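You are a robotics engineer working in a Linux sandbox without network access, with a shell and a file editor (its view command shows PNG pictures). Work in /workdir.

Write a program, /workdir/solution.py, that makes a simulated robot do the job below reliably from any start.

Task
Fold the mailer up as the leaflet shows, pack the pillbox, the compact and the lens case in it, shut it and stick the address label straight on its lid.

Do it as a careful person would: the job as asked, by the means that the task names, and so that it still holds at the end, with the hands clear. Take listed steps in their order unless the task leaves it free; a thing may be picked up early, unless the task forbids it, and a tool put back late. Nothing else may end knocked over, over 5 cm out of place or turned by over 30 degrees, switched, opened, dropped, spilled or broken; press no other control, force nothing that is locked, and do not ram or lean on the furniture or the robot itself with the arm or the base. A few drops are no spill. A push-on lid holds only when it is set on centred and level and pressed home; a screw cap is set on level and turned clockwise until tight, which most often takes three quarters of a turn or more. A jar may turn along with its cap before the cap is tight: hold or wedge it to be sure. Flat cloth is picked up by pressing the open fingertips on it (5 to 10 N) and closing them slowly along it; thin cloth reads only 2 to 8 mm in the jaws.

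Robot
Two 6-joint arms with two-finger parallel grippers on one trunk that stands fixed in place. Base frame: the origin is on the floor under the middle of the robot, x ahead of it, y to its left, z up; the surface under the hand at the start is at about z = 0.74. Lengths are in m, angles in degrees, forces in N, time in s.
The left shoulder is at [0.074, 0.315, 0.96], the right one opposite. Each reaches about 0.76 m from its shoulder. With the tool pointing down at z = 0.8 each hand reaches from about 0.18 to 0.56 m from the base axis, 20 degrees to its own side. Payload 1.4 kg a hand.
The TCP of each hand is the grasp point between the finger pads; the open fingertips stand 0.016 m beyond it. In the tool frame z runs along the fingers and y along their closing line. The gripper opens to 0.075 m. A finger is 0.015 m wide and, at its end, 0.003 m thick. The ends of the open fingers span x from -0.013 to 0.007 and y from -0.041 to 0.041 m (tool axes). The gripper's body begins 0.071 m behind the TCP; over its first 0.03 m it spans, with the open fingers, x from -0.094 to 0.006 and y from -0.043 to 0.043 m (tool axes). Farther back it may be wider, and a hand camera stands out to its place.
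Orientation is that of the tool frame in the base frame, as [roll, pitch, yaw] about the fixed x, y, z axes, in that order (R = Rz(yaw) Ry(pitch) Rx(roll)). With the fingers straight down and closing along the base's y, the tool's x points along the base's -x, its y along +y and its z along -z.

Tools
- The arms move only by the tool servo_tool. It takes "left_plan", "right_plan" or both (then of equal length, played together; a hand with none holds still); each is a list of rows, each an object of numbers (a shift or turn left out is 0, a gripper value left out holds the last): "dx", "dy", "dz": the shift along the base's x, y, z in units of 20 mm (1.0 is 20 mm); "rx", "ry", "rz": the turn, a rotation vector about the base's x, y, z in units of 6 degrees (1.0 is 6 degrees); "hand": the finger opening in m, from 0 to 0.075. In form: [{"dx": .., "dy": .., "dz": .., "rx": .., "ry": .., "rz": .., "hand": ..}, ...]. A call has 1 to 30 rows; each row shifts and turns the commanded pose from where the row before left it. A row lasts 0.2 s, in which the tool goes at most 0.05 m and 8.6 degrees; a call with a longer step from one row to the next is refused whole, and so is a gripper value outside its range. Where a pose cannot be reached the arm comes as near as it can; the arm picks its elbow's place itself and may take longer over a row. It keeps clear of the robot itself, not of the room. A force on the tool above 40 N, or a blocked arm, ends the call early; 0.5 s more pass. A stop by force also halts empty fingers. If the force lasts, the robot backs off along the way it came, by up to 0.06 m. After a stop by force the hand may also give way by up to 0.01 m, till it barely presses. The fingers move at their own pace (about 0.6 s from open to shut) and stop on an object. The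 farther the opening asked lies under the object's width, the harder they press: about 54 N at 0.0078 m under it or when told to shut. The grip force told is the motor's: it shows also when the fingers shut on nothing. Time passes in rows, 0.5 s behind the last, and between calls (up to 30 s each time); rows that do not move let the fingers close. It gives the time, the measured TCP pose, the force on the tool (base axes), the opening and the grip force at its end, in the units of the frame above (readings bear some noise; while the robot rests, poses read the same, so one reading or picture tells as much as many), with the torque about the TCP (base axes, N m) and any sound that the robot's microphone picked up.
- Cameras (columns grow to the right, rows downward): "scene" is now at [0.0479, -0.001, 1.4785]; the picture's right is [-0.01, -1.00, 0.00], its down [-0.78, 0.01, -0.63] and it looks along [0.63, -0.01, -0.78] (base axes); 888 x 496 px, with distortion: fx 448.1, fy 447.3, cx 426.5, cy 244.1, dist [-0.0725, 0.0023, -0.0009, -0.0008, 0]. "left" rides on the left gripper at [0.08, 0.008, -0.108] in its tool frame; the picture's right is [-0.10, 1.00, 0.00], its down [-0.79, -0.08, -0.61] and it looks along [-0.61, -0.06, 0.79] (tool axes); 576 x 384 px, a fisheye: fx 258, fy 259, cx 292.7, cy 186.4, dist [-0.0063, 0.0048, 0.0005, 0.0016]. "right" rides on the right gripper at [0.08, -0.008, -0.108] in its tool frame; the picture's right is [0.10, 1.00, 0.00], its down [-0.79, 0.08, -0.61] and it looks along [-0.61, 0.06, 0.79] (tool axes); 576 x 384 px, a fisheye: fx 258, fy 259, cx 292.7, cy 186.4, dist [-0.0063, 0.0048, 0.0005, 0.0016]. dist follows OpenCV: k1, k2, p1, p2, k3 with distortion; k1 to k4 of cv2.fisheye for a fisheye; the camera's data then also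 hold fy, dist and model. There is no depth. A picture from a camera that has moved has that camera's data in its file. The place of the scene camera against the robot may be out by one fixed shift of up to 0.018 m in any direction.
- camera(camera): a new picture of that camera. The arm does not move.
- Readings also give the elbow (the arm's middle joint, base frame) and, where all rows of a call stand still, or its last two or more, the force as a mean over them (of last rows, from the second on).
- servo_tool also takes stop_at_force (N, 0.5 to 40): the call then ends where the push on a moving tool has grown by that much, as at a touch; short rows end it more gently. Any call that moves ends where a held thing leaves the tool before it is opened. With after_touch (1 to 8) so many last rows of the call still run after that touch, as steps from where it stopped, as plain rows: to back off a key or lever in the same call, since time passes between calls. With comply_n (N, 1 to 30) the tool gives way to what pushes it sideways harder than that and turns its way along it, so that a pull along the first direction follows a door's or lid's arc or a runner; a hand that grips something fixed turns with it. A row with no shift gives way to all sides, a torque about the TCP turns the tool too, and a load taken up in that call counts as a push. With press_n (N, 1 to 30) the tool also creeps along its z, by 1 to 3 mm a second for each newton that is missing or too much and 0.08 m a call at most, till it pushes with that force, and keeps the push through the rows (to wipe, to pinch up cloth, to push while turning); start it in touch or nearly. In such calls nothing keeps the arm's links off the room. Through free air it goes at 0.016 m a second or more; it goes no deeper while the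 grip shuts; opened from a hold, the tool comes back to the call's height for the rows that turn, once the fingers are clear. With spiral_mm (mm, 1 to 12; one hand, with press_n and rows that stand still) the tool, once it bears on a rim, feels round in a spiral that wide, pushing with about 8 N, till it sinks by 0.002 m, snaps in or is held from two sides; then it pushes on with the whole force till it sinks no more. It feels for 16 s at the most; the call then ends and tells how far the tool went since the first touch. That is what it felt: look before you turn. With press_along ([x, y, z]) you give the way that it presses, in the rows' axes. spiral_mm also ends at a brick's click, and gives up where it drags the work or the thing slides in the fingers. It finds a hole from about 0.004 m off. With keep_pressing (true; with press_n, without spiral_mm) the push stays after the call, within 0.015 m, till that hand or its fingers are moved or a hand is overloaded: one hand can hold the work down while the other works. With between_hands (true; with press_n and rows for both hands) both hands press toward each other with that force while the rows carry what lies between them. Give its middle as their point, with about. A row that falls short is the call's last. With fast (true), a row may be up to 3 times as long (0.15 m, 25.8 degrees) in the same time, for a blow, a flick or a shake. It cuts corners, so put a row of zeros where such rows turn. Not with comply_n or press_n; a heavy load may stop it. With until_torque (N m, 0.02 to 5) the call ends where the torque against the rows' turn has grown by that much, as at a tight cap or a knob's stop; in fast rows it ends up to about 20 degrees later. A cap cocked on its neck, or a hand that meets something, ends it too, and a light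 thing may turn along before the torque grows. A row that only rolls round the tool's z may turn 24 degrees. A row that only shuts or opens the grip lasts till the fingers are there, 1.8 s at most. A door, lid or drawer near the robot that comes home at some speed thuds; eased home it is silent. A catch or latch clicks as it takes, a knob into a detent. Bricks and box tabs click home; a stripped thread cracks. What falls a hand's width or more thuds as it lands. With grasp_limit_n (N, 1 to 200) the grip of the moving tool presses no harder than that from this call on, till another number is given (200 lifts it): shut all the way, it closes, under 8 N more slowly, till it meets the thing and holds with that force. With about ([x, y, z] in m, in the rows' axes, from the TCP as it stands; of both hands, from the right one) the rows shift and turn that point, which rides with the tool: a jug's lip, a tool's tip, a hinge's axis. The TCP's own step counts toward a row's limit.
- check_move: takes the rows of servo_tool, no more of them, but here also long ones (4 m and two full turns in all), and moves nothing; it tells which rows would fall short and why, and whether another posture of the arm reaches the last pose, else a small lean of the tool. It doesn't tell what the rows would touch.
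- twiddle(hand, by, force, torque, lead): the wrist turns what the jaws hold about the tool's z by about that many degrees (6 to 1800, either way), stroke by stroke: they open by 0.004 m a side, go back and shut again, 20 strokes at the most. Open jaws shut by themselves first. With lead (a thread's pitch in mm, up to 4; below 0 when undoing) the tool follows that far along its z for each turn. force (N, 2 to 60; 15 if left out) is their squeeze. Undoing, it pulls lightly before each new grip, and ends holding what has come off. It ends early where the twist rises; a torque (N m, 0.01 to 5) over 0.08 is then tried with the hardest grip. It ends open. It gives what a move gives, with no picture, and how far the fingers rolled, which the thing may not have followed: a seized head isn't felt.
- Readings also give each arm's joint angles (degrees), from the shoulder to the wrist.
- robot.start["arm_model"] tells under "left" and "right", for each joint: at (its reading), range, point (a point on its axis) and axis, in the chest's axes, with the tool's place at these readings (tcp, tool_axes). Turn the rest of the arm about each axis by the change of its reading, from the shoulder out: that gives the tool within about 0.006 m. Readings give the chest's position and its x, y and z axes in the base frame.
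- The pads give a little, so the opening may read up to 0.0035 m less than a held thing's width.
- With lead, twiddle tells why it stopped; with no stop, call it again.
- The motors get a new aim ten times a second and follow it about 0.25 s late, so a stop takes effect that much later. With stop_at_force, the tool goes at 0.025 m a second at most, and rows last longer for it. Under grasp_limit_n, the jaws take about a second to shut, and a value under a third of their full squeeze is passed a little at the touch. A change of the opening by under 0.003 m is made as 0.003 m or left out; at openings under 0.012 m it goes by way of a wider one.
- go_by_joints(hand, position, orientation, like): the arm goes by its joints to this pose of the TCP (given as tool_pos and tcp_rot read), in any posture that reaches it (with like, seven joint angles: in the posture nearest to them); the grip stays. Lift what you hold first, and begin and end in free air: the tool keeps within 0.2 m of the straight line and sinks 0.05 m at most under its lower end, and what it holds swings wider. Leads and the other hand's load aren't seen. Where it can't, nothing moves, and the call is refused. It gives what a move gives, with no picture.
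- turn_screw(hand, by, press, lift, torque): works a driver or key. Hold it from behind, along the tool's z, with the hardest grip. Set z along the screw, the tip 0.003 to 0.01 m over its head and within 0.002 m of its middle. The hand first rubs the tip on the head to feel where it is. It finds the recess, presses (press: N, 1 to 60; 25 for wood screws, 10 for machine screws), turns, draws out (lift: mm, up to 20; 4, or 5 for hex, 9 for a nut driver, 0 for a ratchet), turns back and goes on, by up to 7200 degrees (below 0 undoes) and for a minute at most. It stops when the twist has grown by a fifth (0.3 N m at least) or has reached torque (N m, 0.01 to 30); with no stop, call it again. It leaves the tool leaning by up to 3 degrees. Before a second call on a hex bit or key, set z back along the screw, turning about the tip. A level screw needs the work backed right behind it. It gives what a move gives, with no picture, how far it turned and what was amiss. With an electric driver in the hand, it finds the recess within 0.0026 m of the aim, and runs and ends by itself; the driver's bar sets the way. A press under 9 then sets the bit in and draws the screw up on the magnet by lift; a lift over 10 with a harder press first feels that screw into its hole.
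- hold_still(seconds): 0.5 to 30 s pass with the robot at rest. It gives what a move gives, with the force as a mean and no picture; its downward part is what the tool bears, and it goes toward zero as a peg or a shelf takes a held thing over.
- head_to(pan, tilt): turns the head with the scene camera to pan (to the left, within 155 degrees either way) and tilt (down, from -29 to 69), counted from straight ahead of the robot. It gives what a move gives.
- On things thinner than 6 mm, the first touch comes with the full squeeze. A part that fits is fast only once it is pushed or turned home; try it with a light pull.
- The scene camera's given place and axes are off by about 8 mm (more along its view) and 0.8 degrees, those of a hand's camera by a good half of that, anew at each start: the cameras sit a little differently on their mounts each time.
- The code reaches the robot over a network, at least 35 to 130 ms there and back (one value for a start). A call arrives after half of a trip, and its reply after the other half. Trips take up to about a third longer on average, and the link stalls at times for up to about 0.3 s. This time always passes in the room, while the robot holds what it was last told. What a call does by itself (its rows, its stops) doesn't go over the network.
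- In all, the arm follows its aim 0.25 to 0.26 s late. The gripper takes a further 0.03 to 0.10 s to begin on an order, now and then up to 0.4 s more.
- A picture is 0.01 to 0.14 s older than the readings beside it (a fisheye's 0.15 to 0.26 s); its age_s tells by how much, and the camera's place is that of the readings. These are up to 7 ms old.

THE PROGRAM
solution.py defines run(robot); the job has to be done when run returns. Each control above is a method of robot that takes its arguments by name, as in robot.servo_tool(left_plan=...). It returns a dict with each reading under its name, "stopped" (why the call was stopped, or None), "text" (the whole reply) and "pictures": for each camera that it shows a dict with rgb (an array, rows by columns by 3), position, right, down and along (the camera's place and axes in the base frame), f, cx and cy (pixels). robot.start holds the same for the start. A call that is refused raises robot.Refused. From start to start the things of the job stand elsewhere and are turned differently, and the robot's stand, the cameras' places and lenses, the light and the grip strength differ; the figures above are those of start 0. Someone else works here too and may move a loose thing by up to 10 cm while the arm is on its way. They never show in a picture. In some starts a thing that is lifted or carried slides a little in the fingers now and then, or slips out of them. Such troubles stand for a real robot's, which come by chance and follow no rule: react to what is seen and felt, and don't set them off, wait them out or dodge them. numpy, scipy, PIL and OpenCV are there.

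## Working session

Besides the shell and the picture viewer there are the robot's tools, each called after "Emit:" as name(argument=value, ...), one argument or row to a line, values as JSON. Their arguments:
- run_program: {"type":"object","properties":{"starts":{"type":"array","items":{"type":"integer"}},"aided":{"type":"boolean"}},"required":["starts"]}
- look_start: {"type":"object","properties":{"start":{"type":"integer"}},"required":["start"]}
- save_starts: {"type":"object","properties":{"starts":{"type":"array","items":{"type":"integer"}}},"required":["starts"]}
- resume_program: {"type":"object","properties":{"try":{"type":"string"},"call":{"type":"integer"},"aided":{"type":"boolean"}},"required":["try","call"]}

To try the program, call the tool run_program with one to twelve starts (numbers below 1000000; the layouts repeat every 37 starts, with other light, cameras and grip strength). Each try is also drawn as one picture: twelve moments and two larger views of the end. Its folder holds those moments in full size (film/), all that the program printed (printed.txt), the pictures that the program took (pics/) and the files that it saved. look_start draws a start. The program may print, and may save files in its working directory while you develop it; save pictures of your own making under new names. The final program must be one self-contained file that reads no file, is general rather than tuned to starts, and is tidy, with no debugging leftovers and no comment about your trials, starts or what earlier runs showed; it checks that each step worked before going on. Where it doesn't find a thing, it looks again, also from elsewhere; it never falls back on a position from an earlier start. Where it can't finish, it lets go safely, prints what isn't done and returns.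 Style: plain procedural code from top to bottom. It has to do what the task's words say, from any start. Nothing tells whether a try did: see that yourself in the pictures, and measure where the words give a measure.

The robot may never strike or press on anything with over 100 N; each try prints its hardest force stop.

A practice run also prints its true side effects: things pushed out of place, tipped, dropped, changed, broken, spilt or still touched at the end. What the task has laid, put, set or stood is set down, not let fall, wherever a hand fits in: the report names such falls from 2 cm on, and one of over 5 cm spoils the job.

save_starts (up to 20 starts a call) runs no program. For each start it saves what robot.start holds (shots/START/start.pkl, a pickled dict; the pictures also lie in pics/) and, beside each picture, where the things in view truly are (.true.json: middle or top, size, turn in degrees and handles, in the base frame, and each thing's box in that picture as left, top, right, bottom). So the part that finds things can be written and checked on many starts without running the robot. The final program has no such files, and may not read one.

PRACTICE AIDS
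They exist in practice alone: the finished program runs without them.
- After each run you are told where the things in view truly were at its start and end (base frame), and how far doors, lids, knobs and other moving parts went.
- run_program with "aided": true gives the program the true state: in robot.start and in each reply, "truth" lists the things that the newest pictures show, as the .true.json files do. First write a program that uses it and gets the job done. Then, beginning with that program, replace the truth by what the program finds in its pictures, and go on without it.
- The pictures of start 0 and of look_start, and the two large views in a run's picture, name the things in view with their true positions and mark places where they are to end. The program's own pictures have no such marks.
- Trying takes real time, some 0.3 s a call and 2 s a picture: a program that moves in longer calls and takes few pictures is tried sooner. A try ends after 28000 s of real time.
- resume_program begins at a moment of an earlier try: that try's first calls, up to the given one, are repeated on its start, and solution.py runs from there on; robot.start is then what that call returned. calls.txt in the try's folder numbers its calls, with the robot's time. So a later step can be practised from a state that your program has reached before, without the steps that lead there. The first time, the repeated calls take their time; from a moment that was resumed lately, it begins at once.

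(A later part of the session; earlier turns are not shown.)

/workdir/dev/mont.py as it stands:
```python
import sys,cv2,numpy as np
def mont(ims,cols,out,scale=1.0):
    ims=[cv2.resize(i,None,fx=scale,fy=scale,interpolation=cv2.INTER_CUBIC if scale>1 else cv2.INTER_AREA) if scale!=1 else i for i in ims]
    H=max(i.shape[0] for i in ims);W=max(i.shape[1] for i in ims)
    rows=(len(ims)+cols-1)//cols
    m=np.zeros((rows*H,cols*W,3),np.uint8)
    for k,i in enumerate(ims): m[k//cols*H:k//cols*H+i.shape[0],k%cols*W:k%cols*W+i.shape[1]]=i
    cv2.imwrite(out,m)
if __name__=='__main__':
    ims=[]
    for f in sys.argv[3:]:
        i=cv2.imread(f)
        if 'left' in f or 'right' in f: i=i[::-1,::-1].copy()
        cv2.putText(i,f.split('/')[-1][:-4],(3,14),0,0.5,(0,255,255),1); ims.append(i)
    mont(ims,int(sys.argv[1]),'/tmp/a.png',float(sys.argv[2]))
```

```bash
cd /workdir; cat src/card.py src/model.py src/label.py src/dbg.py
```

```text
def make_creases(step=0.004):
    """Points along the creases: the panel that turns about them, their place and the way into that panel."""
    names, pts, ways = [], [], []
    for name, (parent, point, out, outline) in PANELS.items():
        ends = np.array([p for p in outline if abs(np.subtract(p, point) @ out) < 1e-6])
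        if parent:
            n = int(np.linalg.norm(ends[-1] - ends[0]) / step)
            for t in (np.arange(n) + 0.5) / n:
                names.append(name), pts.append([*(ends[0] + t * (ends[-1] - ends[0])), 0]), ways.append([*out, 0])
    return np.array(names), np.array(pts), np.array(ways, float)


def make_chart():
    """The flat blank, a pixel to the millimetre, with the number of the panel in each pixel."""
    chart = np.full((512, 512), 255, np.uint8)
    for k, panel in enumerate(PANELS.values()):
        cv2.fillPoly(chart, [np.round(np.array(panel[3])[:, ::-1] * 1000 + (255, 150)).astype(np.int32)], k)
    return chart


NAMES = list(PANELS)
CREASE_PANEL, CREASE, CREASE_IN = make_creases()
EDGE = np.r_[RIM, CREASE]
EDGE_OUT = np.r_[RIM_OUT, -CREASE_IN]
EDGE_PANEL = np.array([NAMES.index(n) for n in [*RIM_PANEL, *CREASE_PANEL]])
EDGE_PARENT = np.array([NAMES.index(n) for n in [*RIM_PANEL, *(PANELS[n][0] for n in CREASE_PANEL)]])
CHART = make_chart()
ARM_BLOCKS = ((1, (-0.05, -0.055, -0.03), (0.05, 0.055, 0.3)), (2, (-0.11, -0.05, -0.04), (-0.01, 0.05, 0.28)),
              (3, (-0.095, -0.04, -0.035), (0.035, 0.04, 0.108)), (6, (-0.096, -0.05, -0.17), (0.008, 0.05, -0.06)),
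              (6, (0, -0.022, -0.128), (0.1, 0.022, -0.093)), (6, (-0.06, -0.055, -0.06), (0.008, 0.055, -0.02)),
              (6, (-0.03, -0.045, -0.02), (0.008, 0.045, TIP)))


def card_edges(angles, eye):
    """The folded card's edges that show from eye, in the mailer's axes: their places, their directions,
    how far each shows as a dark cut rather than as a step, and their panels."""
    F = np.array(list(panel_frames(angles).values()))
    R = F[EDGE_PANEL, :3, :3]
    P = np.einsum('nij,nj->ni', R, EDGE) + F[EDGE_PANEL, :3, 3]
    out, face, other = np.einsum('nij,nj->ni', R, EDGE_OUT), R[:, :, 2], F[EDGE_PARENT, :3, 2]
    view = eye - P
    view /= np.linalg.norm(view, axis=1, keepdims=True)
    crease = EDGE_PANEL != EDGE_PARENT
    cut = np.clip((out * view).sum(1) / 0.4, 0, 1) * ~crease * (P[:, 2] > 0.004)
    middle = (face + other) / 2
    P = P + middle * (np.sign((middle * view).sum(1)) * (1 - cut) * CARD / 2)[:, None]
    seen = ~crease | ((face * other).sum(1) < 0.85)
    for k, T in enumerate(F):
        a, b = (P + view * 0.004 - T[:3, 3]) @ T[:3, :3], (eye - T[:3, 3]) @ T[:3, :3]
        hit = a[:, :2] + (b[:2] - a[:, :2]) * (a[:, 2] / (a[:, 2] - b[2] + 1e-9))[:, None]
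        i, j = np.clip(hit * 1000 + (150.5, 255.5), 0, 511).astype(int).T
        seen &= (a[:, 2] * b[2] > 0) | (CHART[i, j] != k) | (EDGE_PANEL == k) | (EDGE_PARENT == k)
    return P[seen], np.cross(out, face)[seen], cut[seen], EDGE_PANEL[seen]


def arms_in(pic, C):
    """Mask of the pixels that the arms may cover."""
    mask = np.zeros(pic['rgb'].shape[:2], np.uint8)
    for hand in SIDE:
        L = links(hand, joints(hand))
        for k, low, high in ARM_BLOCKS:
            uv = project(pic, C, apply(L[k], list(itertools.product(*zip(low, high)))))
            cv2.fillConvexPoly(mask, cv2.convexHull(np.round(uv).astype(np.int32)), 1)
    return cv2.dilate(mask, np.ones((7, 7), np.uint8))


def edge_maps(pic, hidden):
    """For eight directions, how much each pixel looks like a step and like a dark line; 0 is no evidence."""
    level = cv2.GaussianBlur(np.log(pic['rgb'].astype(np.float32) + 10), (0, 0), 0.8)
    gy, gx = np.gradient(level, axis=(0, 1))
    grey = level.mean(2)
    xx, yy, xy = (cv2.Sobel(grey, -1, i, j, ksize=3) / 4 for i, j in ((2, 0), (0, 2), (1, 1)))
    maps = np.zeros((2, 8) + grey.shape, np.float32)
    for k in range(8):
        c, s = math.cos(k * math.pi / 8), math.sin(k * math.pi / 8)
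        across, along = c * gx + s * gy, c * gy - s * gx
        step = np.maximum(np.abs(across).max(2) - 0.7 * np.abs(along).max(2), 0)
        line = np.maximum(c * c * xx + 2 * c * s * xy + s * s * yy, 0)
        maps[:, k] = step / (step + 0.06) - 0.22, line / (line + 0.05) - 0.15
    return maps * (hidden == 0)


def evidence(pic, maps, X, edges, shifts=np.zeros((1, 3))):
    """How well each edge is borne out, with the mailer at X in the camera's axes and moved by each of the shifts."""
    P, along, cut, _ = edges
    at = lens(pic, apply(X, P))
    d = lens(pic, apply(X, P + along * 0.004)) - at
    length = np.linalg.norm(d, axis=1)
    # Edges that fall on each other in the picture share their evidence.
    pairs = cKDTree(at).query_pairs(3.0, output_type='ndarray').T
    near = np.exp(-((at[pairs[0]] - at[pairs[1]]) ** 2).sum(1) / 2.9)
    crowd = length + sum(np.bincount(a, near * length[b], len(at)) for a, b in (pairs, pairs[::-1]))
    way = np.round(np.arctan2(d[:, 0], -d[:, 1]) * 8 / math.pi).astype(int) % 8
    height, width = maps.shape[2:]
    uv = np.clip(lens(pic, apply(X, P + shifts[:, None])), 0, (width - 1, height - 1)).astype(np.float32)
    uv[..., 1] += way * height
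    step, line = (sample(m.reshape(-1, width), uv) for m in maps)
    return (cut * line + (1 - cut) * step) * length / np.maximum(crowd, 3.0)


def place_card(pic, C, maps, B, edges, reach, step, turns):
    """The best pose on a grid around B."""
    line = np.arange(-reach, reach + step / 2, step)
    shifts = np.array([(x, y, 0) for x in line for y in line])
    scores = np.array([evidence(pic, maps, inv(C) @ B @ planar(0, 0, a), edges, shifts).sum(1) for a in turns])
    i, j = np.unravel_index(scores.argmax(), scores.shape)
    return B @ planar(0, 0, turns[i]) @ frame(None, shifts[j])


def search_card(pic, C, maps, B, angles, reach, turn):
    """The mailer's rough pose, far and wide around B."""
    wide = np.array([[cv2.blur(cv2.dilate(m, np.ones((5, 5))), (3, 3)) for m in kind] for kind in maps])
    edges = [e[::4] for e in card_edges(angles, apply(inv(B), C[:3, 3]))]
    return place_card(pic, C, wide, B, edges, reach, 0.008, np.arange(-turn, turn + 1, 4))


def fit_card(pic, C, maps, B, guess, free):
    """The mailer's pose near B and its free angles, each within its range. Also gives how well they fit (0 to 1)."""
    angles = dict(guess)

    def edges():
        return card_edges(angles, apply(inv(B), C[:3, 3]))

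    def scan(name, values):
        scores = []
        for angles[name] in values:
            scores.append(evidence(pic, maps, inv(C) @ B, edges()).sum() - 0.02 * abs(angles[name] - guess.get(name, 0)))
        angles[name] = float(values[np.argmax(scores)])

    B = place_card(pic, C, maps, B, [e[::2] for e in edges()], 0.016, 0.002, np.arange(-7, 7.1, 1))
    for size in (1, 1, 0.5, 0.2) if len(free) > 1 else (1, 0.5, 0.2):
        for name in sorted(free, key=NAMES.index):
            low, high = free[name]
            near = np.clip(angles.get(name, 0) + size * np.arange(-5, 5.1), low, high)
            scan(name, np.arange(low, high + 1, 1.5) if size == 1 else near)
        B = place_card(pic, C, maps, B, edges(), 0.004 * size, 0.001 * size, np.arange(-3, 4) * 0.5 * size)
    found = evidence(pic, maps, inv(C) @ B, edges())[0]
    return B, angles, found.sum() / (np.count_nonzero(found) + 40) / 0.33


# The mailer's own axes: origin in the middle of its floor, x toward the lid, y to the left, z up.
CARD = 0.003


def mirrored(half):
    return half + [(x, -y) for x, y in half[::-1] if y]


def make_panels():
    """Name -> (parent, point on the crease, direction from the crease into the panel, outline)."""
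    notch = [(-0.1195 + 0.011 * math.sin(a), 0.011 * math.cos(a)) for a in np.radians([0, 30, 60, 90])]
    notch[-1] = (notch[-1][0], 0)
    corner = [(0.268 + 0.02 * math.sin(a), 0.054 + 0.02 * math.cos(a)) for a in np.radians([0, 30, 60, 90])]
    P = {'floor': (None, (0, 0), (1, 0), mirrored([(-0.0565, 0.088), (0.0565, 0.088)])),
         'front': ('floor', (-0.0565, 0), (-1, 0), mirrored([(-0.0565, 0.085), (-0.1195, 0.085)] + notch)),
         'back': ('floor', (0.0565, 0), (1, 0), mirrored([(0.0565, 0.085), (0.1195, 0.085)])),
         'lid': ('back', (0.1195, 0), (1, 0), mirrored([(0.1195, 0.077), (0.229, 0.077)])),
         'tuck': ('lid', (0.229, 0), (1, 0), mirrored([(0.229, 0.074)] + corner))}
    ear = [(0.060, 0.085), (0.060, 0.136), (0.063, 0.140), (0.1035, 0.140), (0.116, 0.113), (0.1175, 0.085)]
    wing = [(0.122, 0.077), (0.128, 0.097), (0.143, 0.1145), (0.171, 0.133), (0.205, 0.133), (0.223, 0.077)]
    for name, s in SIDE.items():
        def put(part, parent, y, outline):
            P[name + ' ' + part] = (parent, (0, s * y), (0, s), [(a, s * b) for a, b in outline])
        put('front ear', 'front', 0.085, [(-x, y) for x, y in ear])
        put('back ear', 'back', 0.085, ear)
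        put('wing', 'lid', 0.077, wing)
        put('outer', 'floor', 0.088, [(-0.058, 0.088), (-0.058, 0.1513), (0.058, 0.1513), (0.058, 0.088)])
        put('top', name + ' outer', 0.1513, [(-0.054, 0.1513), (-0.054, 0.158), (0.054, 0.158), (0.054, 0.1513)])
        put('inner', name + ' top', 0.158, [(-0.054, 0.158), (-0.052, 0.2215), (0.052, 0.2215), (0.054, 0.158)])
    return P


PANELS = make_panels()


def panel_frames(angles):
    """For each panel, the map from the flat blank to the folded one; angles in degrees."""
    F = {}
    for name, (parent, point, out, _) in PANELS.items():
        if parent is None:
            F[name] = np.eye(4)
            continue
        R = rotmat(np.array([out[1], -out[0], 0.0]) * math.radians(angles.get(name, 0.0)))
        p = np.array([point[0], point[1], 0.0])
        F[name] = F[parent] @ frame(R, p - R @ p)
    return F


def inside(outline, xy):
    """Which of the points lie in the polygon."""
    a = np.asarray(outline)
    b = np.roll(a, -1, 0)
    x, y = xy[..., 0, None], xy[..., 1, None]
    cross = (a[:, 1] > y) != (b[:, 1] > y)
    at = a[:, 0] + (y - a[:, 1]) * (b[:, 0] - a[:, 0]) / (b[:, 1] - a[:, 1] + 1e-12)
    return (cross & (x < at)).sum(-1) % 2 == 1


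def make_rim(step=0.004):
    """Points along the blank's cut edges: panel, place and outward normal."""
    names, pts, normals = [], [], []
    for name, (_, _, _, outline) in PANELS.items():
        a = np.array(outline)
        for p, q in zip(a, np.roll(a, -1, 0)):
            n = max(1, int(round(np.linalg.norm(q - p) / step)))
            out = unit([q[1] - p[1], p[0] - q[0]])
            if inside(a, (p + q) / 2 + out * 0.0005):
                out = -out
            for t in (np.arange(n) + 0.5) / n:
                x = p + t * (q - p)
                if not any(inside(v[3], x + out * 0.0005) for v in PANELS.values()):
                    names.append(name), pts.append([*x, 0]), normals.append([*out, 0])
    return np.array(names), np.array(pts), np.array(normals)


RIM_PANEL, RIM, RIM_OUT = make_rim()


LID_TOP = 0.0645
LABEL_Y = -0.018
NEAR_RIGHT_HAND = up(planar(0.42, -0.1), FLOOR)


def pinch(heading, pitch, lean, x=0.0, z=0.0, gap=0.0):
    """In the label's axes: the hand leaning back from its free end, with the foremost corner of the lower fingertip
    at x and z from where it pinches."""
    s, corner = 1 if heading > 180 else -1, -0.013 if pitch < 0 else 0.007
    return pose((x - 0.028, -s * (corner + 0.003), z), heading, pitch, s * lean, (corner, s * gap / 2, 0))


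def peel_keys(L, heading, pitch, lean):
    """Down before the label's free end, under it, shut on it, and up."""
    rows = (((-12, -0.034, 0.05, 0.04), (-3, -0.034, 0.012, 0.04), (0, -0.034, -0.013, 0.04)), ((0, -0.002, -0.013, 0.04),),
            ((0, -0.001, -0.005, 0.018), (0, 0, 0, 0.0)), ((0, 0.005, 0.02, 0.0), (0, 0.015, 0.045, 0.0), (-8, 0.02, 0.1, 0.0)))
    return [[(L @ pinch(heading, pitch, lean + more, x, z, gap), gap) for more, x, z, gap in part] for part in rows]


def lay_key(B, held, slope, z=0.0, x=0.0, gap=0.0):
    """The hand, which has the pose held on the label, with the label's far end on the lid and the rest of it rising
    at a slope."""
    edge = apply(held, [(-0.013, 0, 0), (0.007, 0, 0)])[:, 0].max()
    a, length = math.radians(slope), 0.045 - edge
    chord = length * (1 - 0.07 * (1 - slope / 49) ** 2)
    tilt = frame(ry(math.pi / 4), (0.0485 + x - chord * math.cos(a), LABEL_Y, LID_TOP + z + length * math.sin(a)))
    return B @ tilt @ frame(None, (-edge, 0, gap / 2)) @ held, gap


def best_pinch(L):
    """The heading, pitch and lean with which the right hand reaches the label on the feeder, and where the mailer
    has to stand for the hand to lay the label on."""
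    ways = [(270, pitch) for pitch in (-10, 0, -18, 10)] + [(90, -22), (90, -30)]
    choices = itertools.product(enumerate(ways), enumerate((45, 38, 31)), enumerate((S['box'], NEAR_RIGHT_HAND)))
    for (_, way), (_, lean), (_, B) in sorted(choices, key=lambda c: c[0][0] + 1.5 * c[1][0] + 2.2 * c[2][0]):
        poses = [T for part in peel_keys(L, *way, lean) for T, _ in part]
        wrists = np.array([apply(T, (-0.044, 0, -0.182))[:2] for T in poses])
        laying = [lay_key(B, pinch(*way, 90), *row)[0] for row in ((49, 0.06), (3, 0, -0.045))]
        if (reach_margin('right', poses) > 0.05 and reach_margin('right', laying) > 0.09
                and np.linalg.norm(wrists - (0.06, -0.3), axis=1).min() > 0.16 and passable('right', poses)):
            note('pinch', way, lean, B is NEAR_RIGHT_HAND)  #dev
            return (*way, lean), B
    raise Failed('the label is out of reach')


def shove(B):
    """Push the shut mailer to the right with both fingertips of the left hand."""
    T = pose((0, 0.102, 0.022), 90, 32)
    approach('left', [(moved(T, 0, 0.04, 0.1), 0.07), moved(T, 0, 0.015)])
    play('left', [T])
    S['box'] = B
    play('left', [T, moved(T, 0, 0.02)], 0.08)
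    play('left', [moved(T, 0, 0.06, 0.1)], 0.15)
    park('left')
    look()


def peel_label():
    """Peel the label off the feeder with the right hand. Gives the hand's pose on the label."""
    spot('right', 'label')
    L = S['label']
    views = [moved(pose(L[:3, 3], heading, pitch), -0.02, 0, 0.075) for pitch in (20, 32, 42, 5) for heading in (200, 180)]
    view = max(views, key=lambda T: min(reach_margin('right', [T, up(T, 0.04)]), 0.1))
    move(0.18, right=[(up(view, 0.04), WIDE), view])
    settle('right', within=0.002, tries=2)
    way, B = best_pinch(L)
    if B is NEAR_RIGHT_HAND:
        shove(B)
    seen, sure = locate(picture('right'), eye_of('right'), 'label', L[:2, 3], 0.03)
    note('hover label %.2f' % sure, (seen - L)[:3, 3] * 1000, '%.1f' % yaw_of(inv(L) @ seen), miss(seen, 'address label'))  #dev
    if sure < 1 or np.linalg.norm(seen[:2, 3] - L[:2, 3]) > 0.025:
        raise Failed('the feeder was moved')
    down, under, close, off = peel_keys(seen, *way)
    move(right=down)
    settle('right')
    move(0.03, right=under)
    settle('right', tries=2)
    peek('under', 'right')  #dev
    move(0.02, 3, dict(grasp_limit_n=200), right=close)
    squeeze('right')
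    move(0.03, right=off)
    left_over = locate(picture('right'), eye_of('right'), 'label', seen[:2, 3], 0.015)[1]
    note('peeled', width('right'), '%.2f' % left_over)  #dev
    if left_over > 1.2:
        raise Failed('the label was missed')
    S['peeled'] = True
    return pinch(*way[:2], 90)


def lay_label(held):
    """Touch the hanging label's far end to the lid, lay the rest down toward the robot, and slip the fingers off it."""
    has_moved()
    at = partial(lay_key, S['box'], held)
    move(right=[at(49, 0.06), at(49, 0.02)])
    settle('right')
    peek('over')  #dev
    move(0.03, 2, right=[at(slope) for slope in (47, 38, 28, 18, 8, 3)])
    way_in = [pose((0.03, 0.22, 0.14), 110, 35), pose((0.045, 0.11, 0.11), 75, 50)]
    play('left', [(way_in[0], 0.0), way_in[1]], 0.15)
    hold('left', pose((0.033, LABEL_Y + 0.006, LID_TOP + 0.001), 70, 52, 0, PADS), 8, 0.03)
    peek('pressed')  #dev
    move(0.03, 2, right=[at(3, gap=0.012)])
    move(0.03, right=[at(3, 0.001, -0.02, 0.012), at(3, 0.001, -0.045, 0.012)])
    lift_off('left', 0.03)
    play('left', way_in[::-1], 0.15)
    park('left')
    move(right=[at(3, 0.06, -0.05, 0.012)])
    park('right')


def label_on_lid():
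    """The label's pose in the mailer's axes, or None if it is not on the lid."""
    look()
    base = FLOOR + LID_TOP - STANDS['label'][0]
    T, sure = find(picture('scene'), S['scene'], 'label', base, S['box'][:2, 3], 0.06, ' on the lid')
    note('on lid %.2f' % sure, (inv(S['box']) @ T)[:2, 3] * 1000, '%.1f' % yaw_of(inv(S['box']) @ T), miss(T, 'address label'))  #dev
    return inv(S['box']) @ T if sure > 1 else None


def press_label(L):
    """Press the label on all along, with both fingertips."""
    hand = 'left' if (S['box'] @ L)[1, 3] > 0 else 'right'
    for along, high in ((0.034, 0.05), (0.012, 0.01), (-0.01, 0.01), (-0.032, 0.01)):
        x, y, _ = apply(L, (along, 0, 0))
        T = pose((np.clip(x, -0.045, 0.045), y * SIDE[hand], LID_TOP + 0.001), 180, 25, 0, PADS)
        play(hand, [(up(T, high), 0.036), up(T, 0.008)], 0.15)
        play(hand, [T, (None, None, (0, 0, -12))], 0.04, 3)
        play(hand, [(up(T, 0.01), None, NO_PUSH)])
    lift_off(hand, 0.05)
    park(hand)


def stick_label():
    park('left', 'right')
    if not S.get('peeled') or label_on_lid() is None:
        lay_label(peel_label())
    L = label_on_lid()
    if L is None:
        raise Failed('the label is not on the lid')
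    press_label(L)
    L = label_on_lid()
    if L is None or abs(yaw_of(L)) > 10:
        raise Failed('the label is not straight on the lid')


import pickle, glob, os, time
np.set_printoptions(precision=1, suppress=True, linewidth=200)
LOG, SEEN, DEV = [], {}, dict(truth=None, shift=np.zeros(3), calls=0, stop=None, peek=True)
SHORT = {'front wall': 'front', 'back wall': 'back', 'lid': 'lid', 'tuck flap': 'tuck'}
for _s in SIDE:
    for _a, _b in (('front ear', 'front ear'), ('back ear', 'back ear'), ('lid wing', 'wing'), ('outer wall', 'outer'), ('wall top', 'top'), ('inner wall', 'inner')):
        SHORT[_s + ' ' + _a] = _s + ' ' + _b


def tiny(name):
    return ''.join(w[0] for w in name.split()) if ' ' in name else name


class Spy:
    def __init__(self, robot):
        self.robot, self.start, self.Refused = robot, robot.start, robot.Refused

    def __getattr__(self, name):
        def call(**k):
            r = getattr(self.robot, name)(**k)
            DEV['calls'] += 1
            DEV['t'] = r.get('t', DEV.get('t', 0))
            if name == 'camera':
                DEV['truth'] = r.get('truth')
            return r
        return call


def note(*a):
    with open('log.txt', 'a') as f:
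        print('%d/%.0f' % (DEV['calls'], DEV.get('t', 0)), *a, file=f)


def state():
    return pickle.loads(pickle.dumps({k: v for k, v in S.items() if k not in ('robot', 'reply')}))


def true_pose(name):
    for t in DEV['truth'] or []:
        if t['name'] == name:
            return frame(rz(math.radians(t['yaw'] + 90 * (name in ('mailer', 'address label')))), t['centre']), t['tilt']
    return None, None


def true_angles():
    return {SHORT[t['name'][7:]]: t['now'] for t in DEV['truth'] or [] if t['name'][7:] in SHORT and 'now' in t}


def keep(camera, pic, tag=''):
    small = dict(pic, rgb=cv2.imencode('.png', pic['rgb'])[1])
    LOG.append(dict(cam=camera, tag=tag, pic=small, r={k: v for k, v in S['reply'].items() if k not in ('pictures', 'text', 'truth')},
                    S=state(), truth=DEV['truth'], shift=DEV['shift'], call=DEV['calls']))
    out = ['%s=%.0f' % (tiny(k), v) for k, v in true_angles().items() if abs(v - SEEN.get(k, 0)) > 2.5 and not SEEN.update({k: v})]
    T, tilt = true_pose('mailer')
    if T is not None:
        w = np.r_[T[:2, 3] * 1000, (yaw_of(T) + 90) % 180 - 90, tilt]
        if np.abs(w - SEEN.get('box', 0)).max() > 1.5:
            SEEN['box'] = w
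            out.append('box %.0f %.0f %.0f tilt %.0f' % tuple(w))
    if tag and 'box' in S:
        for name in ('address label',):
            L, tilt = true_pose(name)
            if L is not None and T is not None and L[1, 3] > T[1, 3] - 0.1:
                D = inv(T) @ L
                out.append('label %s yaw %.0f tilt %d' % (D[:3, 3] * 1000, (yaw_of(D) + 90) % 180 - 90, tilt))
    if out or tag:
        note('  pic', len(LOG) - 1, camera, tag, '|', *out)


def peek(tag, camera='scene'):
    if DEV['peek']:
        keep(camera, S['robot'].camera(camera=camera)['pictures'][camera], tag)


def calibrated():
    T, _ = true_pose('mailer')
    if T is not None:
        DEV['shift'] = (S['box'] - T)[:3, 3] * (1, 1, 0)
        note('shift', DEV['shift'] * 1000, 'yaw %.1f' % ((yaw_of(inv(T) @ S['box']) + 90) % 180 - 90))


def miss(T, name):
    G, _ = true_pose(name)
    if G is None:
        return ''
    return 'err %s %.0f' % ((T[:2, 3] - G[:2, 3] - DEV['shift'][:2]) * 1000, (yaw_of(inv(G) @ T) + 90) % 180 - 90)


def looked(B, found, free, fit, near):
    A = true_angles()
    note('look', len(LOG) - 1, 'q %.2f/%.2f' % (fit, near), miss(B, 'mailer'), *['%s=%.0f(%s)' % (tiny(k), found[k], '%.0f' % A[k] if k in A else '') for k in free])


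def spotted(name, T, score):
    note('spot', name, '%.2f' % score, T[:3, 3] * 1000, '%.0f' % yaw_of(T), miss(T, {'label': 'address label', 'board': 'lost property board'}.get(name, name)))


def said(r):
    for l in r['text'].split('\n'):
        if l.strip() and not l.startswith(('left_', 'right_', 't:', 'chest', 'head')) and 'joints allow' not in l and 'stops so far' not in l:
            note('SAID', l[:200])


def tell(tag, hand, camera=None):
    A = {}
    if DEV['peek']:
        c = camera or hand
        pic = S['robot'].camera(camera=c)['pictures'][c]
        A = true_angles()
        SEEN.update(A)
        keep(c, pic)
        LOG[-1]['tag'] = tag
    r, B = S['reply'], inv(S['box'])
    D = where(hand) @ inv(wanted(hand))
    keys = DEV.get('show') or [hand + k for k in (' outer', ' top', ' inner')]
    note('>>', len(LOG) - 1, tag, hand, 'at', (B @ where(hand))[:3, 3] * 1000, 'off', B[:3, :3] @ (where(hand) - wanted(hand))[:3, 3] * 1000, 'rot', B[:3, :3] @ np.degrees(rotvec(D[:3, :3])), 'Fz', r[hand + '_ft_force'][2], 'g', r[hand + '_gripper_width'], r[hand + '_grip_force'], [A.get(k) for k in keys])


def checkpoint(name):
    S['reply'] = S['robot'].hold_still(seconds=0.5)
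    pickle.dump((name, state(), DEV, SEEN, S['reply']['t'], S['reply']['left_tool_pos']), open('state_%d.pkl' % DEV['calls'], 'wb'))
    pickle.dump(LOG, open('log.pkl', 'wb'))
    note('=====', name, time.strftime('%H:%M:%S'))
    if name == DEV['stop']:
        finish()
        raise SystemExit


def resume(robot, steps):
    S['robot'] = Spy(robot)
    if robot.start['t'] < 1:
        return steps
    for f in [f for p in (DEV['from'] if isinstance(DEV['from'], list) else [DEV['from']]) for f in glob.glob('/workdir/runs/%s*/state_%d.pkl' % p)]:
        name, old, dev, seen, t, pos = pickle.load(open(f, 'rb'))
        if abs(t - robot.start['t']) < 5 and np.abs(np.subtract(pos, robot.start['left_tool_pos'])).max() < 0.003:
            S.update(old)
            S.setdefault('astray', set())
            S['angles'].update({'back': 90, 'lid': 0} if name.startswith(('folding the left wing', 'folding the right wing')) else {})
            S.setdefault('place', (0.42, work_place()) if 'label' in S else None)
            DEV.update(shift=dev['shift'], calls=dev['calls'])
            SEEN.update(seen)
            note('resumed', f)
            return steps[[s[0] for s in steps].index(name):]
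    raise SystemExit('no state')


def finish():
    peek('end')
    note('END', time.strftime('%H:%M:%S'))
    pickle.dump(LOG, open('log.pkl', 'wb'))
```

```bash
cd /workdir; ls runs | tail -14; for s in 123 129 119 124; do echo "--- $s"; awk '/===== shutting/{f=1} /===== sticking/{f=0} f' runs/091_start$s*/log.txt | cut -c1-190 | head -32; done
```

```text
090_start139
090_start147
091_start119
091_start121
091_start123
091_start124
091_start125
091_start126
091_start127
091_start129
091_start131
091_start132
091_start135
091_start136
--- 123
639/1043 ===== shutting the lid 03:38:47
649/1057 clamped the tuck flap 0.0022 51.2
651/1059 look 134 q 0.44/0.44 err [-3.4  0.8] -2
657/1068   pic 135 scene twisted | tuck=76 box 429 -25 1 tilt 2
665/1084   pic 136 left  | box 430 -25 1 tilt 0
665/1084 >> 136 handed right at [ 33.9 -15.4 186.9] off [-3.4 -1.3  1.7] rot [-0.   0.4  0.3] Fz 4.2 g 0.0537 0.4 [2.7, 76.4, 91.2]
672/1092 >> 137 edge left at [-1.  88.3 55.4] off [-3.   1.4 -5.9] rot [ 0.1  0.6 -0.3] Fz 15.5 g 0.0097 4.7 [3.1, 75.5, 91.2]
674/1093 >> 138 swing 0 95 right at [ 30.9 -14.7 177.2] off [-7.4 -0.6  4. ] rot [0.2 1.1 0.3] Fz 8.2 g 0.0506 0.5 [3.1, 87.7, 91.2]
676/1094 >> 139 swing 0 110 right at [ 39.6 -12.9 175.7] off [ 1.4  1.2 12.4] rot [ 0.9 -0.8  0.2] Fz 11.4 g 0.0396 0.2 [0.1, 93.3, 91.2]
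678/1095 >> 140 swing 2 120 right at [ 47.9 -12.3 174.5] off [ 9.8  1.8 16.8] rot [ 1.7 -2.4 -0.2] Fz 14.7 g 0.0339 1.1 [-2.4, 98.5, 91.2]
680/1097 >> 141 swing 14 122 right at [ 22.5 -13.  170.1] off [ 1.1  1.  21.2] rot [ 1.6 -1.5 -0.3] Fz 15.0 g 0.0339 0.4 [11.1, 84.5, 91.2]
682/1098 >> 142 swing 27 122 right at [  5.4 -12.9 164.9] off [-0.   1.2 29.6] rot [ 2.  -1.6 -0.5] Fz 18.3 g 0.0334 0.1 [21.0, 74.3, 91.2]
684/1099   pic 143 left  | box 432 -25 2 tilt 0
684/1099 >> 143 swing 40 122 right at [-31.8 -20.9 105.6] off [-24.6  -6.8 -14.1] rot [-2.6  4.6  0.3] Fz 5.4 g 0.0339 0.9 [62.1, 63.1, 91.2]
686/1101 >> 144 swing 52 122 right at [-37.1 -21.6  79.9] off [-19.6  -7.6 -25.4] rot [-2.3  5.1 -0.1] Fz -0.3 g 0.0339 0.3 [79.4, 58.7, 91.2]
688/1103 >> 145 swing 62 122 right at [-39.  -20.6  74.6] off [-14.1  -6.5 -18.6] rot [-1.8  3.4  0.2] Fz -1.9 g 0.0339 1.1 [84.0, 58.7, 91.2]
690/1104   pic 146 left  | box 434 -24 3 tilt 0
690/1104 >> 146 swing 69 122 right at [-38.2 -18.6  74.3] off [ -9.   -4.5 -10.2] rot [-1.2  2.1 -0.1] Fz 11.9 g 0.0339 0.7 [85.4, 61.4, 91.2]
692/1106 >> 147 in 72 right at [-32.7 -16.   77.4] off [ 2.  -2.  -7.7] rot [-1.  -0.7 -0.2] Fz 2.2 g 0.037 0.6 [84.8, 58.7, 91.2]
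694/1108 >> 148 in 75 right at [-30.6 -16.4  79.2] off [ 8.6 -2.3 -6.2] rot [-1.  -2.1 -0.5] Fz 1.7 g 0.0431 0.1 [80.9, 56.6, 91.2]
696/1110 >> 149 in 81 right at [-33.2 -16.5  74.5] off [14.1 -2.5 -5.2] rot [-1.3 -3.5 -0.3] Fz 2.5 g 0.055 0.5 [84.1, 52.3, 91.2]
698/1111 >> 150 in 88 right at [-36.9 -17.   69.2] off [14.  -2.9 -1.1] rot [-1.1 -2.8 -0.4] Fz 11.7 g 0.0601 0.1 [86.7, 40.1, 91.2]
703/1122   pic 151 scene  | tuck=43 box 431 -26 3 tilt 0
703/1122 look 151 q 0.47/0.47 err [-2.   1.6] -1 lid=57() tuck=90(43)
703/1122 TROUBLE the lid does not stay shut
704/1122   pic 152 scene trouble |
717/1137 look 153 q 0.48/0.48 err [-1.8  1.7] -1 lid=58() tuck=89(43)
717/1137 REACH left [-49.5   2.9 182.3 -89.2 -59.8  55.5] [324.9 260.6 935.4]
717/1137 TROUBLE a place is out of the left hand's reach
718/1137   pic 154 scene trouble |
731/1152 look 155 q 0.48/0.48 err [-1.8  1.7] -1 lid=58() tuck=89(43)
731/1152 REACH left [-49.5   2.9 182.3 -89.2 -59.8  55.5] [324.9 260.6 935.4]
--- 129
667/1149 ===== shutting the lid 03:41:18
675/1164 clamped the tuck flap 0.002 59.0
677/1165 look 132 q 0.33/0.33 err [ 0.6 -0.1] 0
683/1175   pic 133 scene twisted | tuck=76 box 431 12 -1 tilt 2
693/1194   pic 134 left  | box 431 12 -1 tilt 0
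693/1194 >> 134 handed right at [ 36.8 -15.8 188.7] off [-0.4 -1.7  3.5] rot [-0.5 -0.2 -0.5] Fz 4.0 g 0.0529 0.2 [2.8, 74.1, 95.5]
698/1201 >> 135 edge left at [-3.3 88.  57.5] off [-5.3  1.1 -3.8] rot [-0.2  0.4 -0.9] Fz 17.5 g 0.009 4.9 [3.1, 72.8, 95.5]
700/1202 >> 136 swing 0 95 right at [ 35.9 -16.1 177.1] off [-2.4 -2.1  3.9] rot [-0.6  0.5 -0.4] Fz 4.8 g 0.0529 0.1 [3.2, 88.1, 95.5]
702/1203 >> 137 swing 0 110 right at [ 45.1 -14.1 175.4] off [ 6.9 -0.1 12.1] rot [ 0.3 -1.4 -0.7] Fz 10.3 g 0.0398 0.1 [-3.4, 97.9, 95.5]
704/1204 >> 138 swing 2 120 right at [ 53.4 -13.3 173.5] off [15.3  0.7 15.8] rot [ 1.4 -3.4 -1.1] Fz 15.3 g 0.0339 0.6 [-6.8, 104.2, 95.5]
706/1206 >> 139 swing 14 122 right at [ 23.6 -14.6 171.3] off [ 2.2 -0.6 22.3] rot [ 1.1 -2.2  0.1] Fz 14.6 g 0.0339 0.1 [8.8, 87.6, 95.5]
708/1208 >> 140 swing 27 122 right at [ 14.8 -14.1 168.6] off [ 9.4 -0.  33.3] rot [ 2.1 -3.5 -0.3] Fz 18.4 g 0.0338 0.1 [13.3, 84.4, 95.5]
710/1209   pic 141 left  | box 449 16 10 tilt 0
710/1209 >> 141 swing 40 122 right at [-20.5 -12.7 125. ] off [-13.4   1.3   5.2] rot [-0.2  1.8  0.8] Fz 5.0 g 0.0339 0.1 [57.9, 55.8, 95.4]
712/1211 >> 142 swing 52 122 right at [-29.1 -19.1  83.3] off [-11.5  -5.  -21.9] rot [-1.9  3.   0.8] Fz -0.9 g 0.0338 0.1 [76.2, 54.9, 95.4]
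714/1213 >> 143 swing 62 122 right at [-35.  -19.6  79.9] off [-10.2  -5.6 -13.4] rot [-1.6  2.4  0.1] Fz -2.7 g 0.0339 0.3 [77.3, 54.9, 95.4]
716/1214 >> 144 swing 69 122 right at [-37.5 -19.   72.1] off [ -8.3  -5.  -12.4] rot [-1.6  2.3  0.1] Fz 5.6 g 0.0339 0.8 [81.6, 55.1, 95.4]
718/1216 >> 145 in 72 right at [-33.  -16.4  79.5] off [ 1.7 -2.3 -5.6] rot [-0.5 -0.9 -0.3] Fz 1.9 g 0.0371 0.7 [78.0, 54.9, 95.4]
720/1218 >> 146 in 75 right at [-31.3 -14.2  82.8] off [ 7.9 -0.1 -2.6] rot [-0.2 -2.3 -0.2] Fz 1.4 g 0.0411 0.3 [77.8, 54.9, 95.4]
722/1220 >> 147 in 81 right at [-39.3 -16.3  73. ] off [ 8.  -2.2 -6.7] rot [-0.6 -2.1 -0.2] Fz 2.8 g 0.055 0.3 [84.9, 53.6, 95.4]
724/1221 >> 148 in 88 right at [-42.6 -15.9  70.6] off [ 8.3 -1.8  0.3] rot [-0.3 -1.5  0. ] Fz 11.2 g 0.0601 0.0 [86.4, 39.4, 95.4]
729/1233   pic 149 scene  | tuck=43 box 447 15 10 tilt 0
729/1233 look 149 q 0.26/0.26 err [-3.3 -4.8] 0 lid=89() tuck=91(43)
--- 119
757/1207 ===== shutting the lid 03:44:12
765/1220 clamped the tuck flap 0.0022 50.4
767/1221   pic 145 scene  | lid=4
767/1221 look 145 q 0.32/0.32 err [-0.3  1.6] 0
773/1231   pic 146 scene twisted | tuck=76
783/1249 >> 147 handed right at [ 35.8 -16.3 187.1] off [-1.5 -2.3  1.8] rot [-0.5  0.3 -0.3] Fz 4.9 g 0.0533 0.3 [2.9, 75.4, 95.0]
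786/1253 >> 148 edge left at [-2.2 88.5 58.3] off [-4.2  1.6 -3. ] rot [-0.6  0.3 -0.3] Fz 16.9 g 0.0101 5.2 [3.0, 74.8, 95.0]
788/1254 >> 149 swing 0 95 right at [ 33.1 -16.5 173.6] off [-5.2 -2.5  0.4] rot [-0.5  0.9 -0.2] Fz 6.0 g 0.0504 0.7 [3.2, 91.0, 95.0]
790/1256 >> 150 swing 0 110 right at [ 35.3 -16.8 163.8] off [-2.9 -2.8  0.5] rot [-0.3  0.6 -0.4] Fz 7.5 g 0.0396 1.7 [2.4, 106.6, 95.0]
792/1257 >> 151 swing 2 120 right at [ 35.3 -16.2 156. ] off [-2.7 -2.1 -1.7] rot [-0.3  0.8 -0.2] Fz 7.0 g 0.0338 0.8 [4.5, 119.6, 95.0]
794/1258 >> 152 swing 14 122 right at [ 18.6 -15.3 143. ] off [-2.8 -1.2 -5.9] rot [-0.8  0.7  0.5] Fz 4.9 g 0.0342 3.2 [13.0, 126.2, 95.0]
796/1260 >> 153 swing 27 122 right at [ 13.8 -14.6 140.6] off [ 8.3 -0.5  5.3] rot [ 0.  -1.7 -0.2] Fz 6.4 g 0.0342 3.4 [16.6, 125.9, 95.0]
798/1261 >> 154 swing 40 122 right at [ -2.6 -13.7 127.9] off [4.5 0.4 8.1] rot [ 0.1 -0.9 -0.1] Fz 6.1 g 0.0342 3.2 [31.9, 125.0, 95.0]
800/1263 >> 155 swing 52 122 right at [-24.  -13.2 104.1] off [-6.5  0.8 -1.2] rot [-0.   1.6  0.4] Fz 2.8 g 0.0342 2.7 [55.3, 119.0, 95.0]
802/1264 >> 156 swing 62 122 right at [-30.4 -13.3  89.2] off [-5.5  0.8 -4.1] rot [-0.   1.3  0.5] Fz 1.0 g 0.0342 4.2 [65.9, 118.5, 95.0]
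804/1266 >> 157 swing 69 122 right at [-34.4 -12.9  75. ] off [-5.2  1.2 -9.5] rot [-0.5  1.4  0.6] Fz 6.6 g 0.0342 3.9 [75.8, 116.5, 95.0]
806/1268 >> 158 in 72 right at [-32.9 -11.6  83.7] off [ 1.8  2.4 -1.4] rot [ 0.6 -1.4  0.4] Fz 3.3 g 0.0346 4.4 [72.6, 112.3, 95.0]
808/1270 >> 159 in 75 right at [-36.6 -14.3  80.5] off [ 2.6 -0.2 -4.9] rot [ 0.1 -1.1  0.4] Fz 2.3 g 0.0421 0.5 [77.9, 99.6, 95.0]
810/1271 >> 160 in 81 right at [-41.5 -16.7  71.3] off [ 5.8 -2.6 -8.4] rot [-1.  -1.5  0. ] Fz 3.0 g 0.0551 1.0 [85.9, 93.5, 95.0]
812/1272 >> 161 in 88 right at [-45.7 -18.1  63.6] off [ 5.2 -4.1 -6.7] rot [-1.4 -0.3 -0.7] Fz 11.0 g 0.0601 0.1 [91.3, 88.3, 95.0]
817/1282 look 162 q 0.44/0.44 err [-1.1  0.8] -1 lid=88(92) tuck=91()
--- 124
631/1066 ===== shutting the lid 03:39:24
637/1077 clamped the tuck flap 0.0021 59.9
639/1078   pic 127 scene  | lid=4 rw=94
639/1078 look 127 q 0.36/0.36 err [ 1.6 -0.2] 0
645/1088   pic 128 scene twisted | tuck=78 box 439 59 3 tilt 3
655/1107   pic 129 left  | box 439 59 3 tilt 0
655/1107 >> 129 handed right at [ 35.3 -15.3 187.8] off [-1.9 -1.2  2.6] rot [ 0.2  0.4 -0.4] Fz 5.3 g 0.0531 0.3 [2.8, 75.0, 95.6]
662/1115 >> 130 edge left at [-1.8 87.9 57.3] off [-3.8  1.  -4.1] rot [ 0.4  0.1 -0.5] Fz 16.3 g 0.0091 5.2 [3.1, 74.0, 95.6]
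664/1116 >> 131 swing 0 95 right at [ 32.  -15.3 176. ] off [-6.3 -1.3  2.7] rot [ 0.1  1.5 -0.3] Fz 5.0 g 0.0531 0.2 [4.4, 86.4, 95.6]
666/1117 >> 132 swing 0 110 right at [ 32.4 -15.3 164.9] off [-5.8 -1.2  1.5] rot [ 0.2  1.4 -0.3] Fz 3.9 g 0.0392 0.8 [4.7, 102.7, 95.6]
668/1119 >> 133 swing 2 120 right at [ 32.1 -14.4 160.3] off [-6.  -0.3  2.6] rot [ 0.3  1.4 -0. ] Fz 6.1 g 0.0334 0.9 [5.9, 111.6, 95.6]
670/1120 >> 134 swing 14 122 right at [ 17.5 -15.1 140.9] off [-3.8 -1.1 -8. ] rot [-0.8  0.9  0.3] Fz 6.6 g 0.0335 1.9 [15.0, 127.6, 95.6]
672/1121 >> 135 swing 27 122 right at [  9.7 -15.1 132.4] off [ 4.3 -1.1 -2.9] rot [-0.2 -0.8  0.1] Fz 6.1 g 0.0335 2.7 [22.8, 131.0, 95.6]
674/1123 >> 136 swing 40 122 right at [  1.  -14.9 123.4] off [ 8.1 -0.8  3.7] rot [-0.3 -1.5 -0.2] Fz 6.3 g 0.0335 2.5 [31.8, 133.0, 95.6]
676/1125 >> 137 swing 52 122 right at [-12.7 -14.6 108.6] off [ 4.9 -0.5  3.3] rot [-0.3 -0.9 -0.3] Fz 4.0 g 0.0337 2.5 [45.7, 132.5, 95.6]
678/1126 >> 138 swing 62 122 right at [-23.1 -14.8  91.7] off [ 1.8 -0.8 -1.6] rot [-0.2 -0.2 -0. ] Fz 1.2 g 0.0337 2.8 [60.7, 130.9, 95.6]
680/1128 >> 139 swing 69 122 right at [-26.8 -14.1  83.3] off [ 2.4 -0.1 -1.2] rot [-0.1 -0.1 -0.5] Fz 7.3 g 0.0338 3.6 [66.8, 129.9, 95.6]
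682/1130 >> 140 in 72 right at [-29.9 -14.   83.2] off [ 4.8  0.1 -1.9] rot [-0.2 -2.2 -0.4] Fz 4.6 g 0.0352 4.6 [70.2, 123.2, 95.6]
684/1132 >> 141 in 75 right at [-44.2 -16.   75.5] off [-5.1 -1.9 -9.9] rot [-1.   0.5  0.3] Fz 2.8 g 0.0423 0.6 [82.4, 96.5, 95.6]
686/1134 >> 142 in 81 right at [-50.4 -18.   69.1] off [ -3.1  -3.9 -10.6] rot [-1.4 -0.1  0. ] Fz 3.6 g 0.0547 0.8 [87.8, 91.8, 95.6]
688/1135 >> 143 in 88 right at [-53.7 -18.9  64.3] off [-2.8 -4.9 -6. ] rot [-1.6  1.1 -0.1] Fz 11.1 g 0.0596 0.0 [91.2, 88.4, 95.6]
693/1145 look 144 q 0.51/0.51 err [-1.4 -0.7] 0 lid=89(90) tuck=91(90)
```

```bash
cd /workdir; awk '/===== locking the right/{f=1} /===== packing the pill/{f=0} f' runs/091_start125*/log.txt | cut -c1-230 | head -40; echo; awk '/===== locking the left/{f=1} /===== packing the pill/{f=0} f' runs/091_start119*/log.txt | cut -c1-230 | head -24; cat dev/sl.py | head -60
```

```text
342/616 ===== locking the right side wall 03:26:07
348/625 clamped an ear 0.0022 49.8
350/629   pic 64 scene  | lbe=90 back=90 box 411 7 0 tilt 0
350/629 look 64 q 0.48/0.48 err [0.1 0. ] 1
356/640 shut to 0.0019 50.0
356/640 clamped a flap 0.0019 50.0
358/646 SAID right hand out of reach, approached as far as the arm can: row 1 (row 1: the arm can't take that pose from this posture; short by 0.0 m and 3.0 degrees)
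365/661 SAID stopped in row 30 (right hand): the held thing left the tool; the commanded pose is now the measured one
368/664   pic 65 right  | box 411 31 -3 tilt 0
368/664 >> 65 astride right at [  24.5 -124.8   13. ] off [ -6.5 -40.3  -8. ] rot [-6.7  0.5 -5.4] Fz 17.8 g 0.0144 3.5 [0.0, -0.1, 105.3]
370/666 >> 66 creased right at [  23.1 -125.9    8.7] off [ -9.9 -41.4  -4.3] rot [-8.   0.9 -4.9] Fz 30.9 g 0.0146 3.8 [-0.0, -0.8, 106.5]
373/670 SAID stopped in row 1 (right hand): the held thing left the tool; the commanded pose is now the measured one
375/673 narrow 0.0099 0.0101 2.9
378/677   pic 67 right  | box 413 29 -1 tilt 0
378/677 >> 67 press 14 right at [  34.1 -125.5    9.8] off [ -6.9 -40.7  -1.2] rot [-9.4  0.5 -4.2] Fz 30.7 g 0.011 8.3 [-0.0, -0.7, 111.6]
380/679 >> 68 press 20 right at [  33.1 -127.1    6.7] off [ -7.9 -41.6  -4.3] rot [-10.6   0.3  -4.2] Fz 32.7 g 0.0113 9.0 [-0.0, -0.8, 113.4]
381/682 SAID stopped in row 8 (right hand): the force on the tool passed its limit at 42 N (the readings are from after the stop); the commanded pose is now the measured one
383/683 >> 69 press 24 right at [  37.4 -128.9   13.5] off [ 0.3 -0.6  0.5] rot [-0.2 -0.1 -0. ] Fz 3.8 g 0.0103 5.0 [-0.0, -0.0, 108.2]
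386/688 SAID stopped in row 2 (right hand): the held thing left the tool; the commanded pose is now the measured one
388/692 narrow 0.0099 0.0096 3.7
391/695 >> 70 press 14 right at [  36.5 -125.2   11.9] off [ -4.5 -40.4   0.9] rot [-9.7 -0.5 -4.8] Fz 29.4 g 0.0103 6.7 [-0.0, -0.7, 111.1]
393/698 >> 71 press 20 right at [  34.3 -126.4    7.5] off [ -6.7 -41.   -3.5] rot [-10.   -0.1  -4.5] Fz 33.2 g 0.0103 7.3 [-0.0, -0.8, 111.7]
394/700 SAID stopped in row 5 (right hand): the held thing left the tool; the commanded pose is now the measured one
396/702 SAID stopped in row 5 (right hand): the force on the tool passed its limit at 41 N (the readings are from after the stop); the commanded pose is now the measured one
398/704 >> 72 press 24 right at [  38.4 -128.4   14.1] off [ 0.2 -0.9  0.8] rot [-0.3 -0.1 -0. ] Fz 4.5 g 0.0096 4.3 [-0.0, -0.0, 107.0]
401/710 SAID stopped in row 1 (right hand): the held thing left the tool; the commanded pose is now the measured one
403/712 narrow 0.0099 0.0098 3.9
406/716   pic 73 right  | box 411 31 -1 tilt 0
406/716 >> 73 press 14 right at [  36.8 -124.5   11.8] off [ -4.2 -39.7   0.8] rot [-9.4 -0.4 -4.8] Fz 30.1 g 0.0106 8.2 [-0.0, -0.7, 111.3]
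408/718 >> 74 press 20 right at [  34.6 -125.7    7.8] off [ -6.4 -40.3  -3.2] rot [-9.9 -0.2 -4.4] Fz 31.3 g 0.0106 7.2 [-0.0, -0.8, 112.1]
409/721 SAID stopped in row 8 (right hand): the force on the tool passed its limit at 40 N (the readings are from after the stop); the commanded pose is now the measured one
411/722 >> 75 press 24 right at [  38.7 -127.6   14. ] off [ 0.3 -0.5  0.4] rot [-0.1 -0.   0. ] Fz 4.1 g 0.0098 3.9 [-0.0, -0.0, 107.2]
414/728 SAID stopped in row 1 (right hand): the held thing left the tool; the commanded pose is now the measured one
416/730 narrow 0.0099 0.0101 3.8
419/734 >> 76 press 14 right at [  37.2 -124.7    9.4] off [ -3.8 -39.9  -1.6] rot [-8.8 -0.  -4.8] Fz 28.7 g 0.011 9.1 [0.1, -0.7, 111.1]
421/737 >> 77 press 20 right at [  35.5 -125.9    4.9] off [ -5.5 -40.5  -6.1] rot [-9.4  0.3 -4.4] Fz 30.0 g 0.011 8.4 [-0.0, -0.8, 112.0]
423/740 >> 78 press 24 right at [  34.3 -125.5    4.9] off [ -6.7 -40.7  -6.1] rot [-6.8  0.5 -3.9] Fz 38.2 g 0.0106 6.9 [-0.0, -1.0, 107.7]
426/744 narrow 0.0099 0.0101 2.8
429/748 >> 79 press 14 right at [  38.1 -123.9    9. ] off [ -2.9 -39.1  -2. ] rot [-8.1 -0.3 -4.7] Fz 28.7 g 0.0108 6.5 [-0.0, -0.7, 110.0]
431/751 >> 80 press 20 right at [  36.9 -125.6    5. ] off [ -4.1 -40.2  -6. ] rot [-9.4 -0.2 -4.5] Fz 30.9 g 0.0108 6.7 [-0.0, -0.8, 111.7]

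414/726 ===== locking the left side wall 03:29:39
423/739   pic 73 scene  | box 413 72 3 tilt 0
423/739 look 73 q 0.35/0.35 err [-1.7  2. ] -2
427/748 shut to 0.0022 50.8
427/748 clamped a flap 0.0022 50.8
429/753 SAID left hand out of reach, approached as far as the arm can: row 1 (row 1: the arm can't take that pose from this posture; short by 0.0 m and 3.0 degrees)
436/768 SAID stopped in row 30 (left hand): the held thing left the tool; the commanded pose is now the measured one
438/771 SAID stopped in row 5 (left hand): the held thing left the tool; the commanded pose is now the measured one
441/773   pic 74 left  | box 413 74 3 tilt 0
441/773 >> 74 astride left at [32.7 86.9 21.5] off [1.7 2.4 0.5] rot [-0.4 -1.3  1.2] Fz 12.8 g 0.0122 2.7 [90.4, 52.3, 122.6]
442/776 SAID heard: click, click
443/776   pic 75 left  | box 415 73 2 tilt 0
443/776 >> 75 creased left at [36.8 85.1 16.6] off [3.8 0.6 3.6] rot [ 0.2 -1.5 -0.1] Fz 27.5 g 0.0144 1.2 [90.4, 90.1, 90.0]
446/785 narrow 0.0099 0.0104 0.3
448/788 narrow 0.0096 0.013 0.1
450/791 SAID stopped in row 3 (left hand): the held thing left the tool; the commanded pose is now the measured one
452/794 narrow 0.0093 0.0094 6.4
455/797 >> 76 press 14 left at [32.8 86.7 10.4] off [-8.2  1.9 -0.6] rot [ 1.4  1.1 -1.4] Fz 34.2 g 0.0101 8.2 [90.4, 90.9, 89.5]
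456/799 SAID stopped in row 6 (left hand): the force on the tool passed its limit at 42 N (the readings are from after the stop); the commanded pose is now the measured one
458/800 >> 77 press 20 left at [37.5 86.  17.1] off [0.3 0.1 0.4] rot [-0.  -0.1  0. ] Fz 3.4 g 0.0101 8.2 [90.4, 92.0, 88.4]
459/802 SAID stopped in row 9 (left hand): the force on the tool passed its limit at 46 N (the readings are from after the stop); the commanded pose is now the measured one
461/803 >> 78 press 24 left at [38.7 86.6 17.2] off [0.3 0.1 0.3] rot [ 0. -0.  0.] Fz 3.4 g 0.0097 6.5 [90.4, 92.0, 88.4]
464/809 narrow 0.0093 0.0094 24.3
466/813 narrow 0.0096 0.0101 2.9
# dev only: load the src modules
import sys,pickle,json,glob,time
sys.path.append('/workdir/dev')
from mont import mont
ORDER=['kin','cam','model','tips','motion','flat','card','things','look','erect','pack','shut','label','main']
import os
for _f in ORDER:
    if os.path.exists(f'/workdir/src/{_f}.py'): exec(compile(open(f'/workdir/src/{_f}.py').read(),f'/workdir/src/{_f}.py','exec'))
np.set_printoptions(precision=1,suppress=True,linewidth=200)
LAY=pickle.load(open('/workdir/dev/lay.pkl','rb'))
def note(*a): pass
class R: pass
def start(i):
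    r=R();r.start=pickle.load(open('/workdir/shots/%d/start.pkl'%i,'rb'));begin(r);return r.start['pictures']['scene']
_LOGS={}
def getlog(run):
    if run not in _LOGS: _LOGS[run]=pickle.load(open(glob.glob('/workdir/runs/%s*'%run)[0]+'/log.pkl','rb'))
    return _LOGS[run]
def entry(run,k):
    e=getlog(run)[k]
    S.clear();S.update(pickle.loads(pickle.dumps(e['S'])));S['reply']=e['r']
    pic=dict(e['pic'],rgb=cv2.imdecode(e['pic']['rgb'],1))
    return e,pic
def truth_of(e,name):
    for t in e['truth'] or []:
        if t['name']==name:
            T=frame(rz(math.radians(t['yaw']+90*(name in('mailer','address label')))),t['centre']);T[:3,3]+=e['shift'];return T
def draw_edges(pic,C,B,angles,scale=3,crop=(330,170,620,400)):
    im=cv2.resize(pic['rgb'],None,fx=scale,fy=scale,interpolation=cv2.INTER_CUBIC)
    P=card_edges(angles,apply(inv(B),C[:3,3]))[0]
    for u in project(pic,C,apply(B,P)): cv2.circle(im,tuple(np.round((u+0.5)*scale-0.5).astype(int)),1,(255,0,0),-1)
    x0,y0,x1,y1=[c*scale for c in crop];return im[y0:y1,x0:x1]
```

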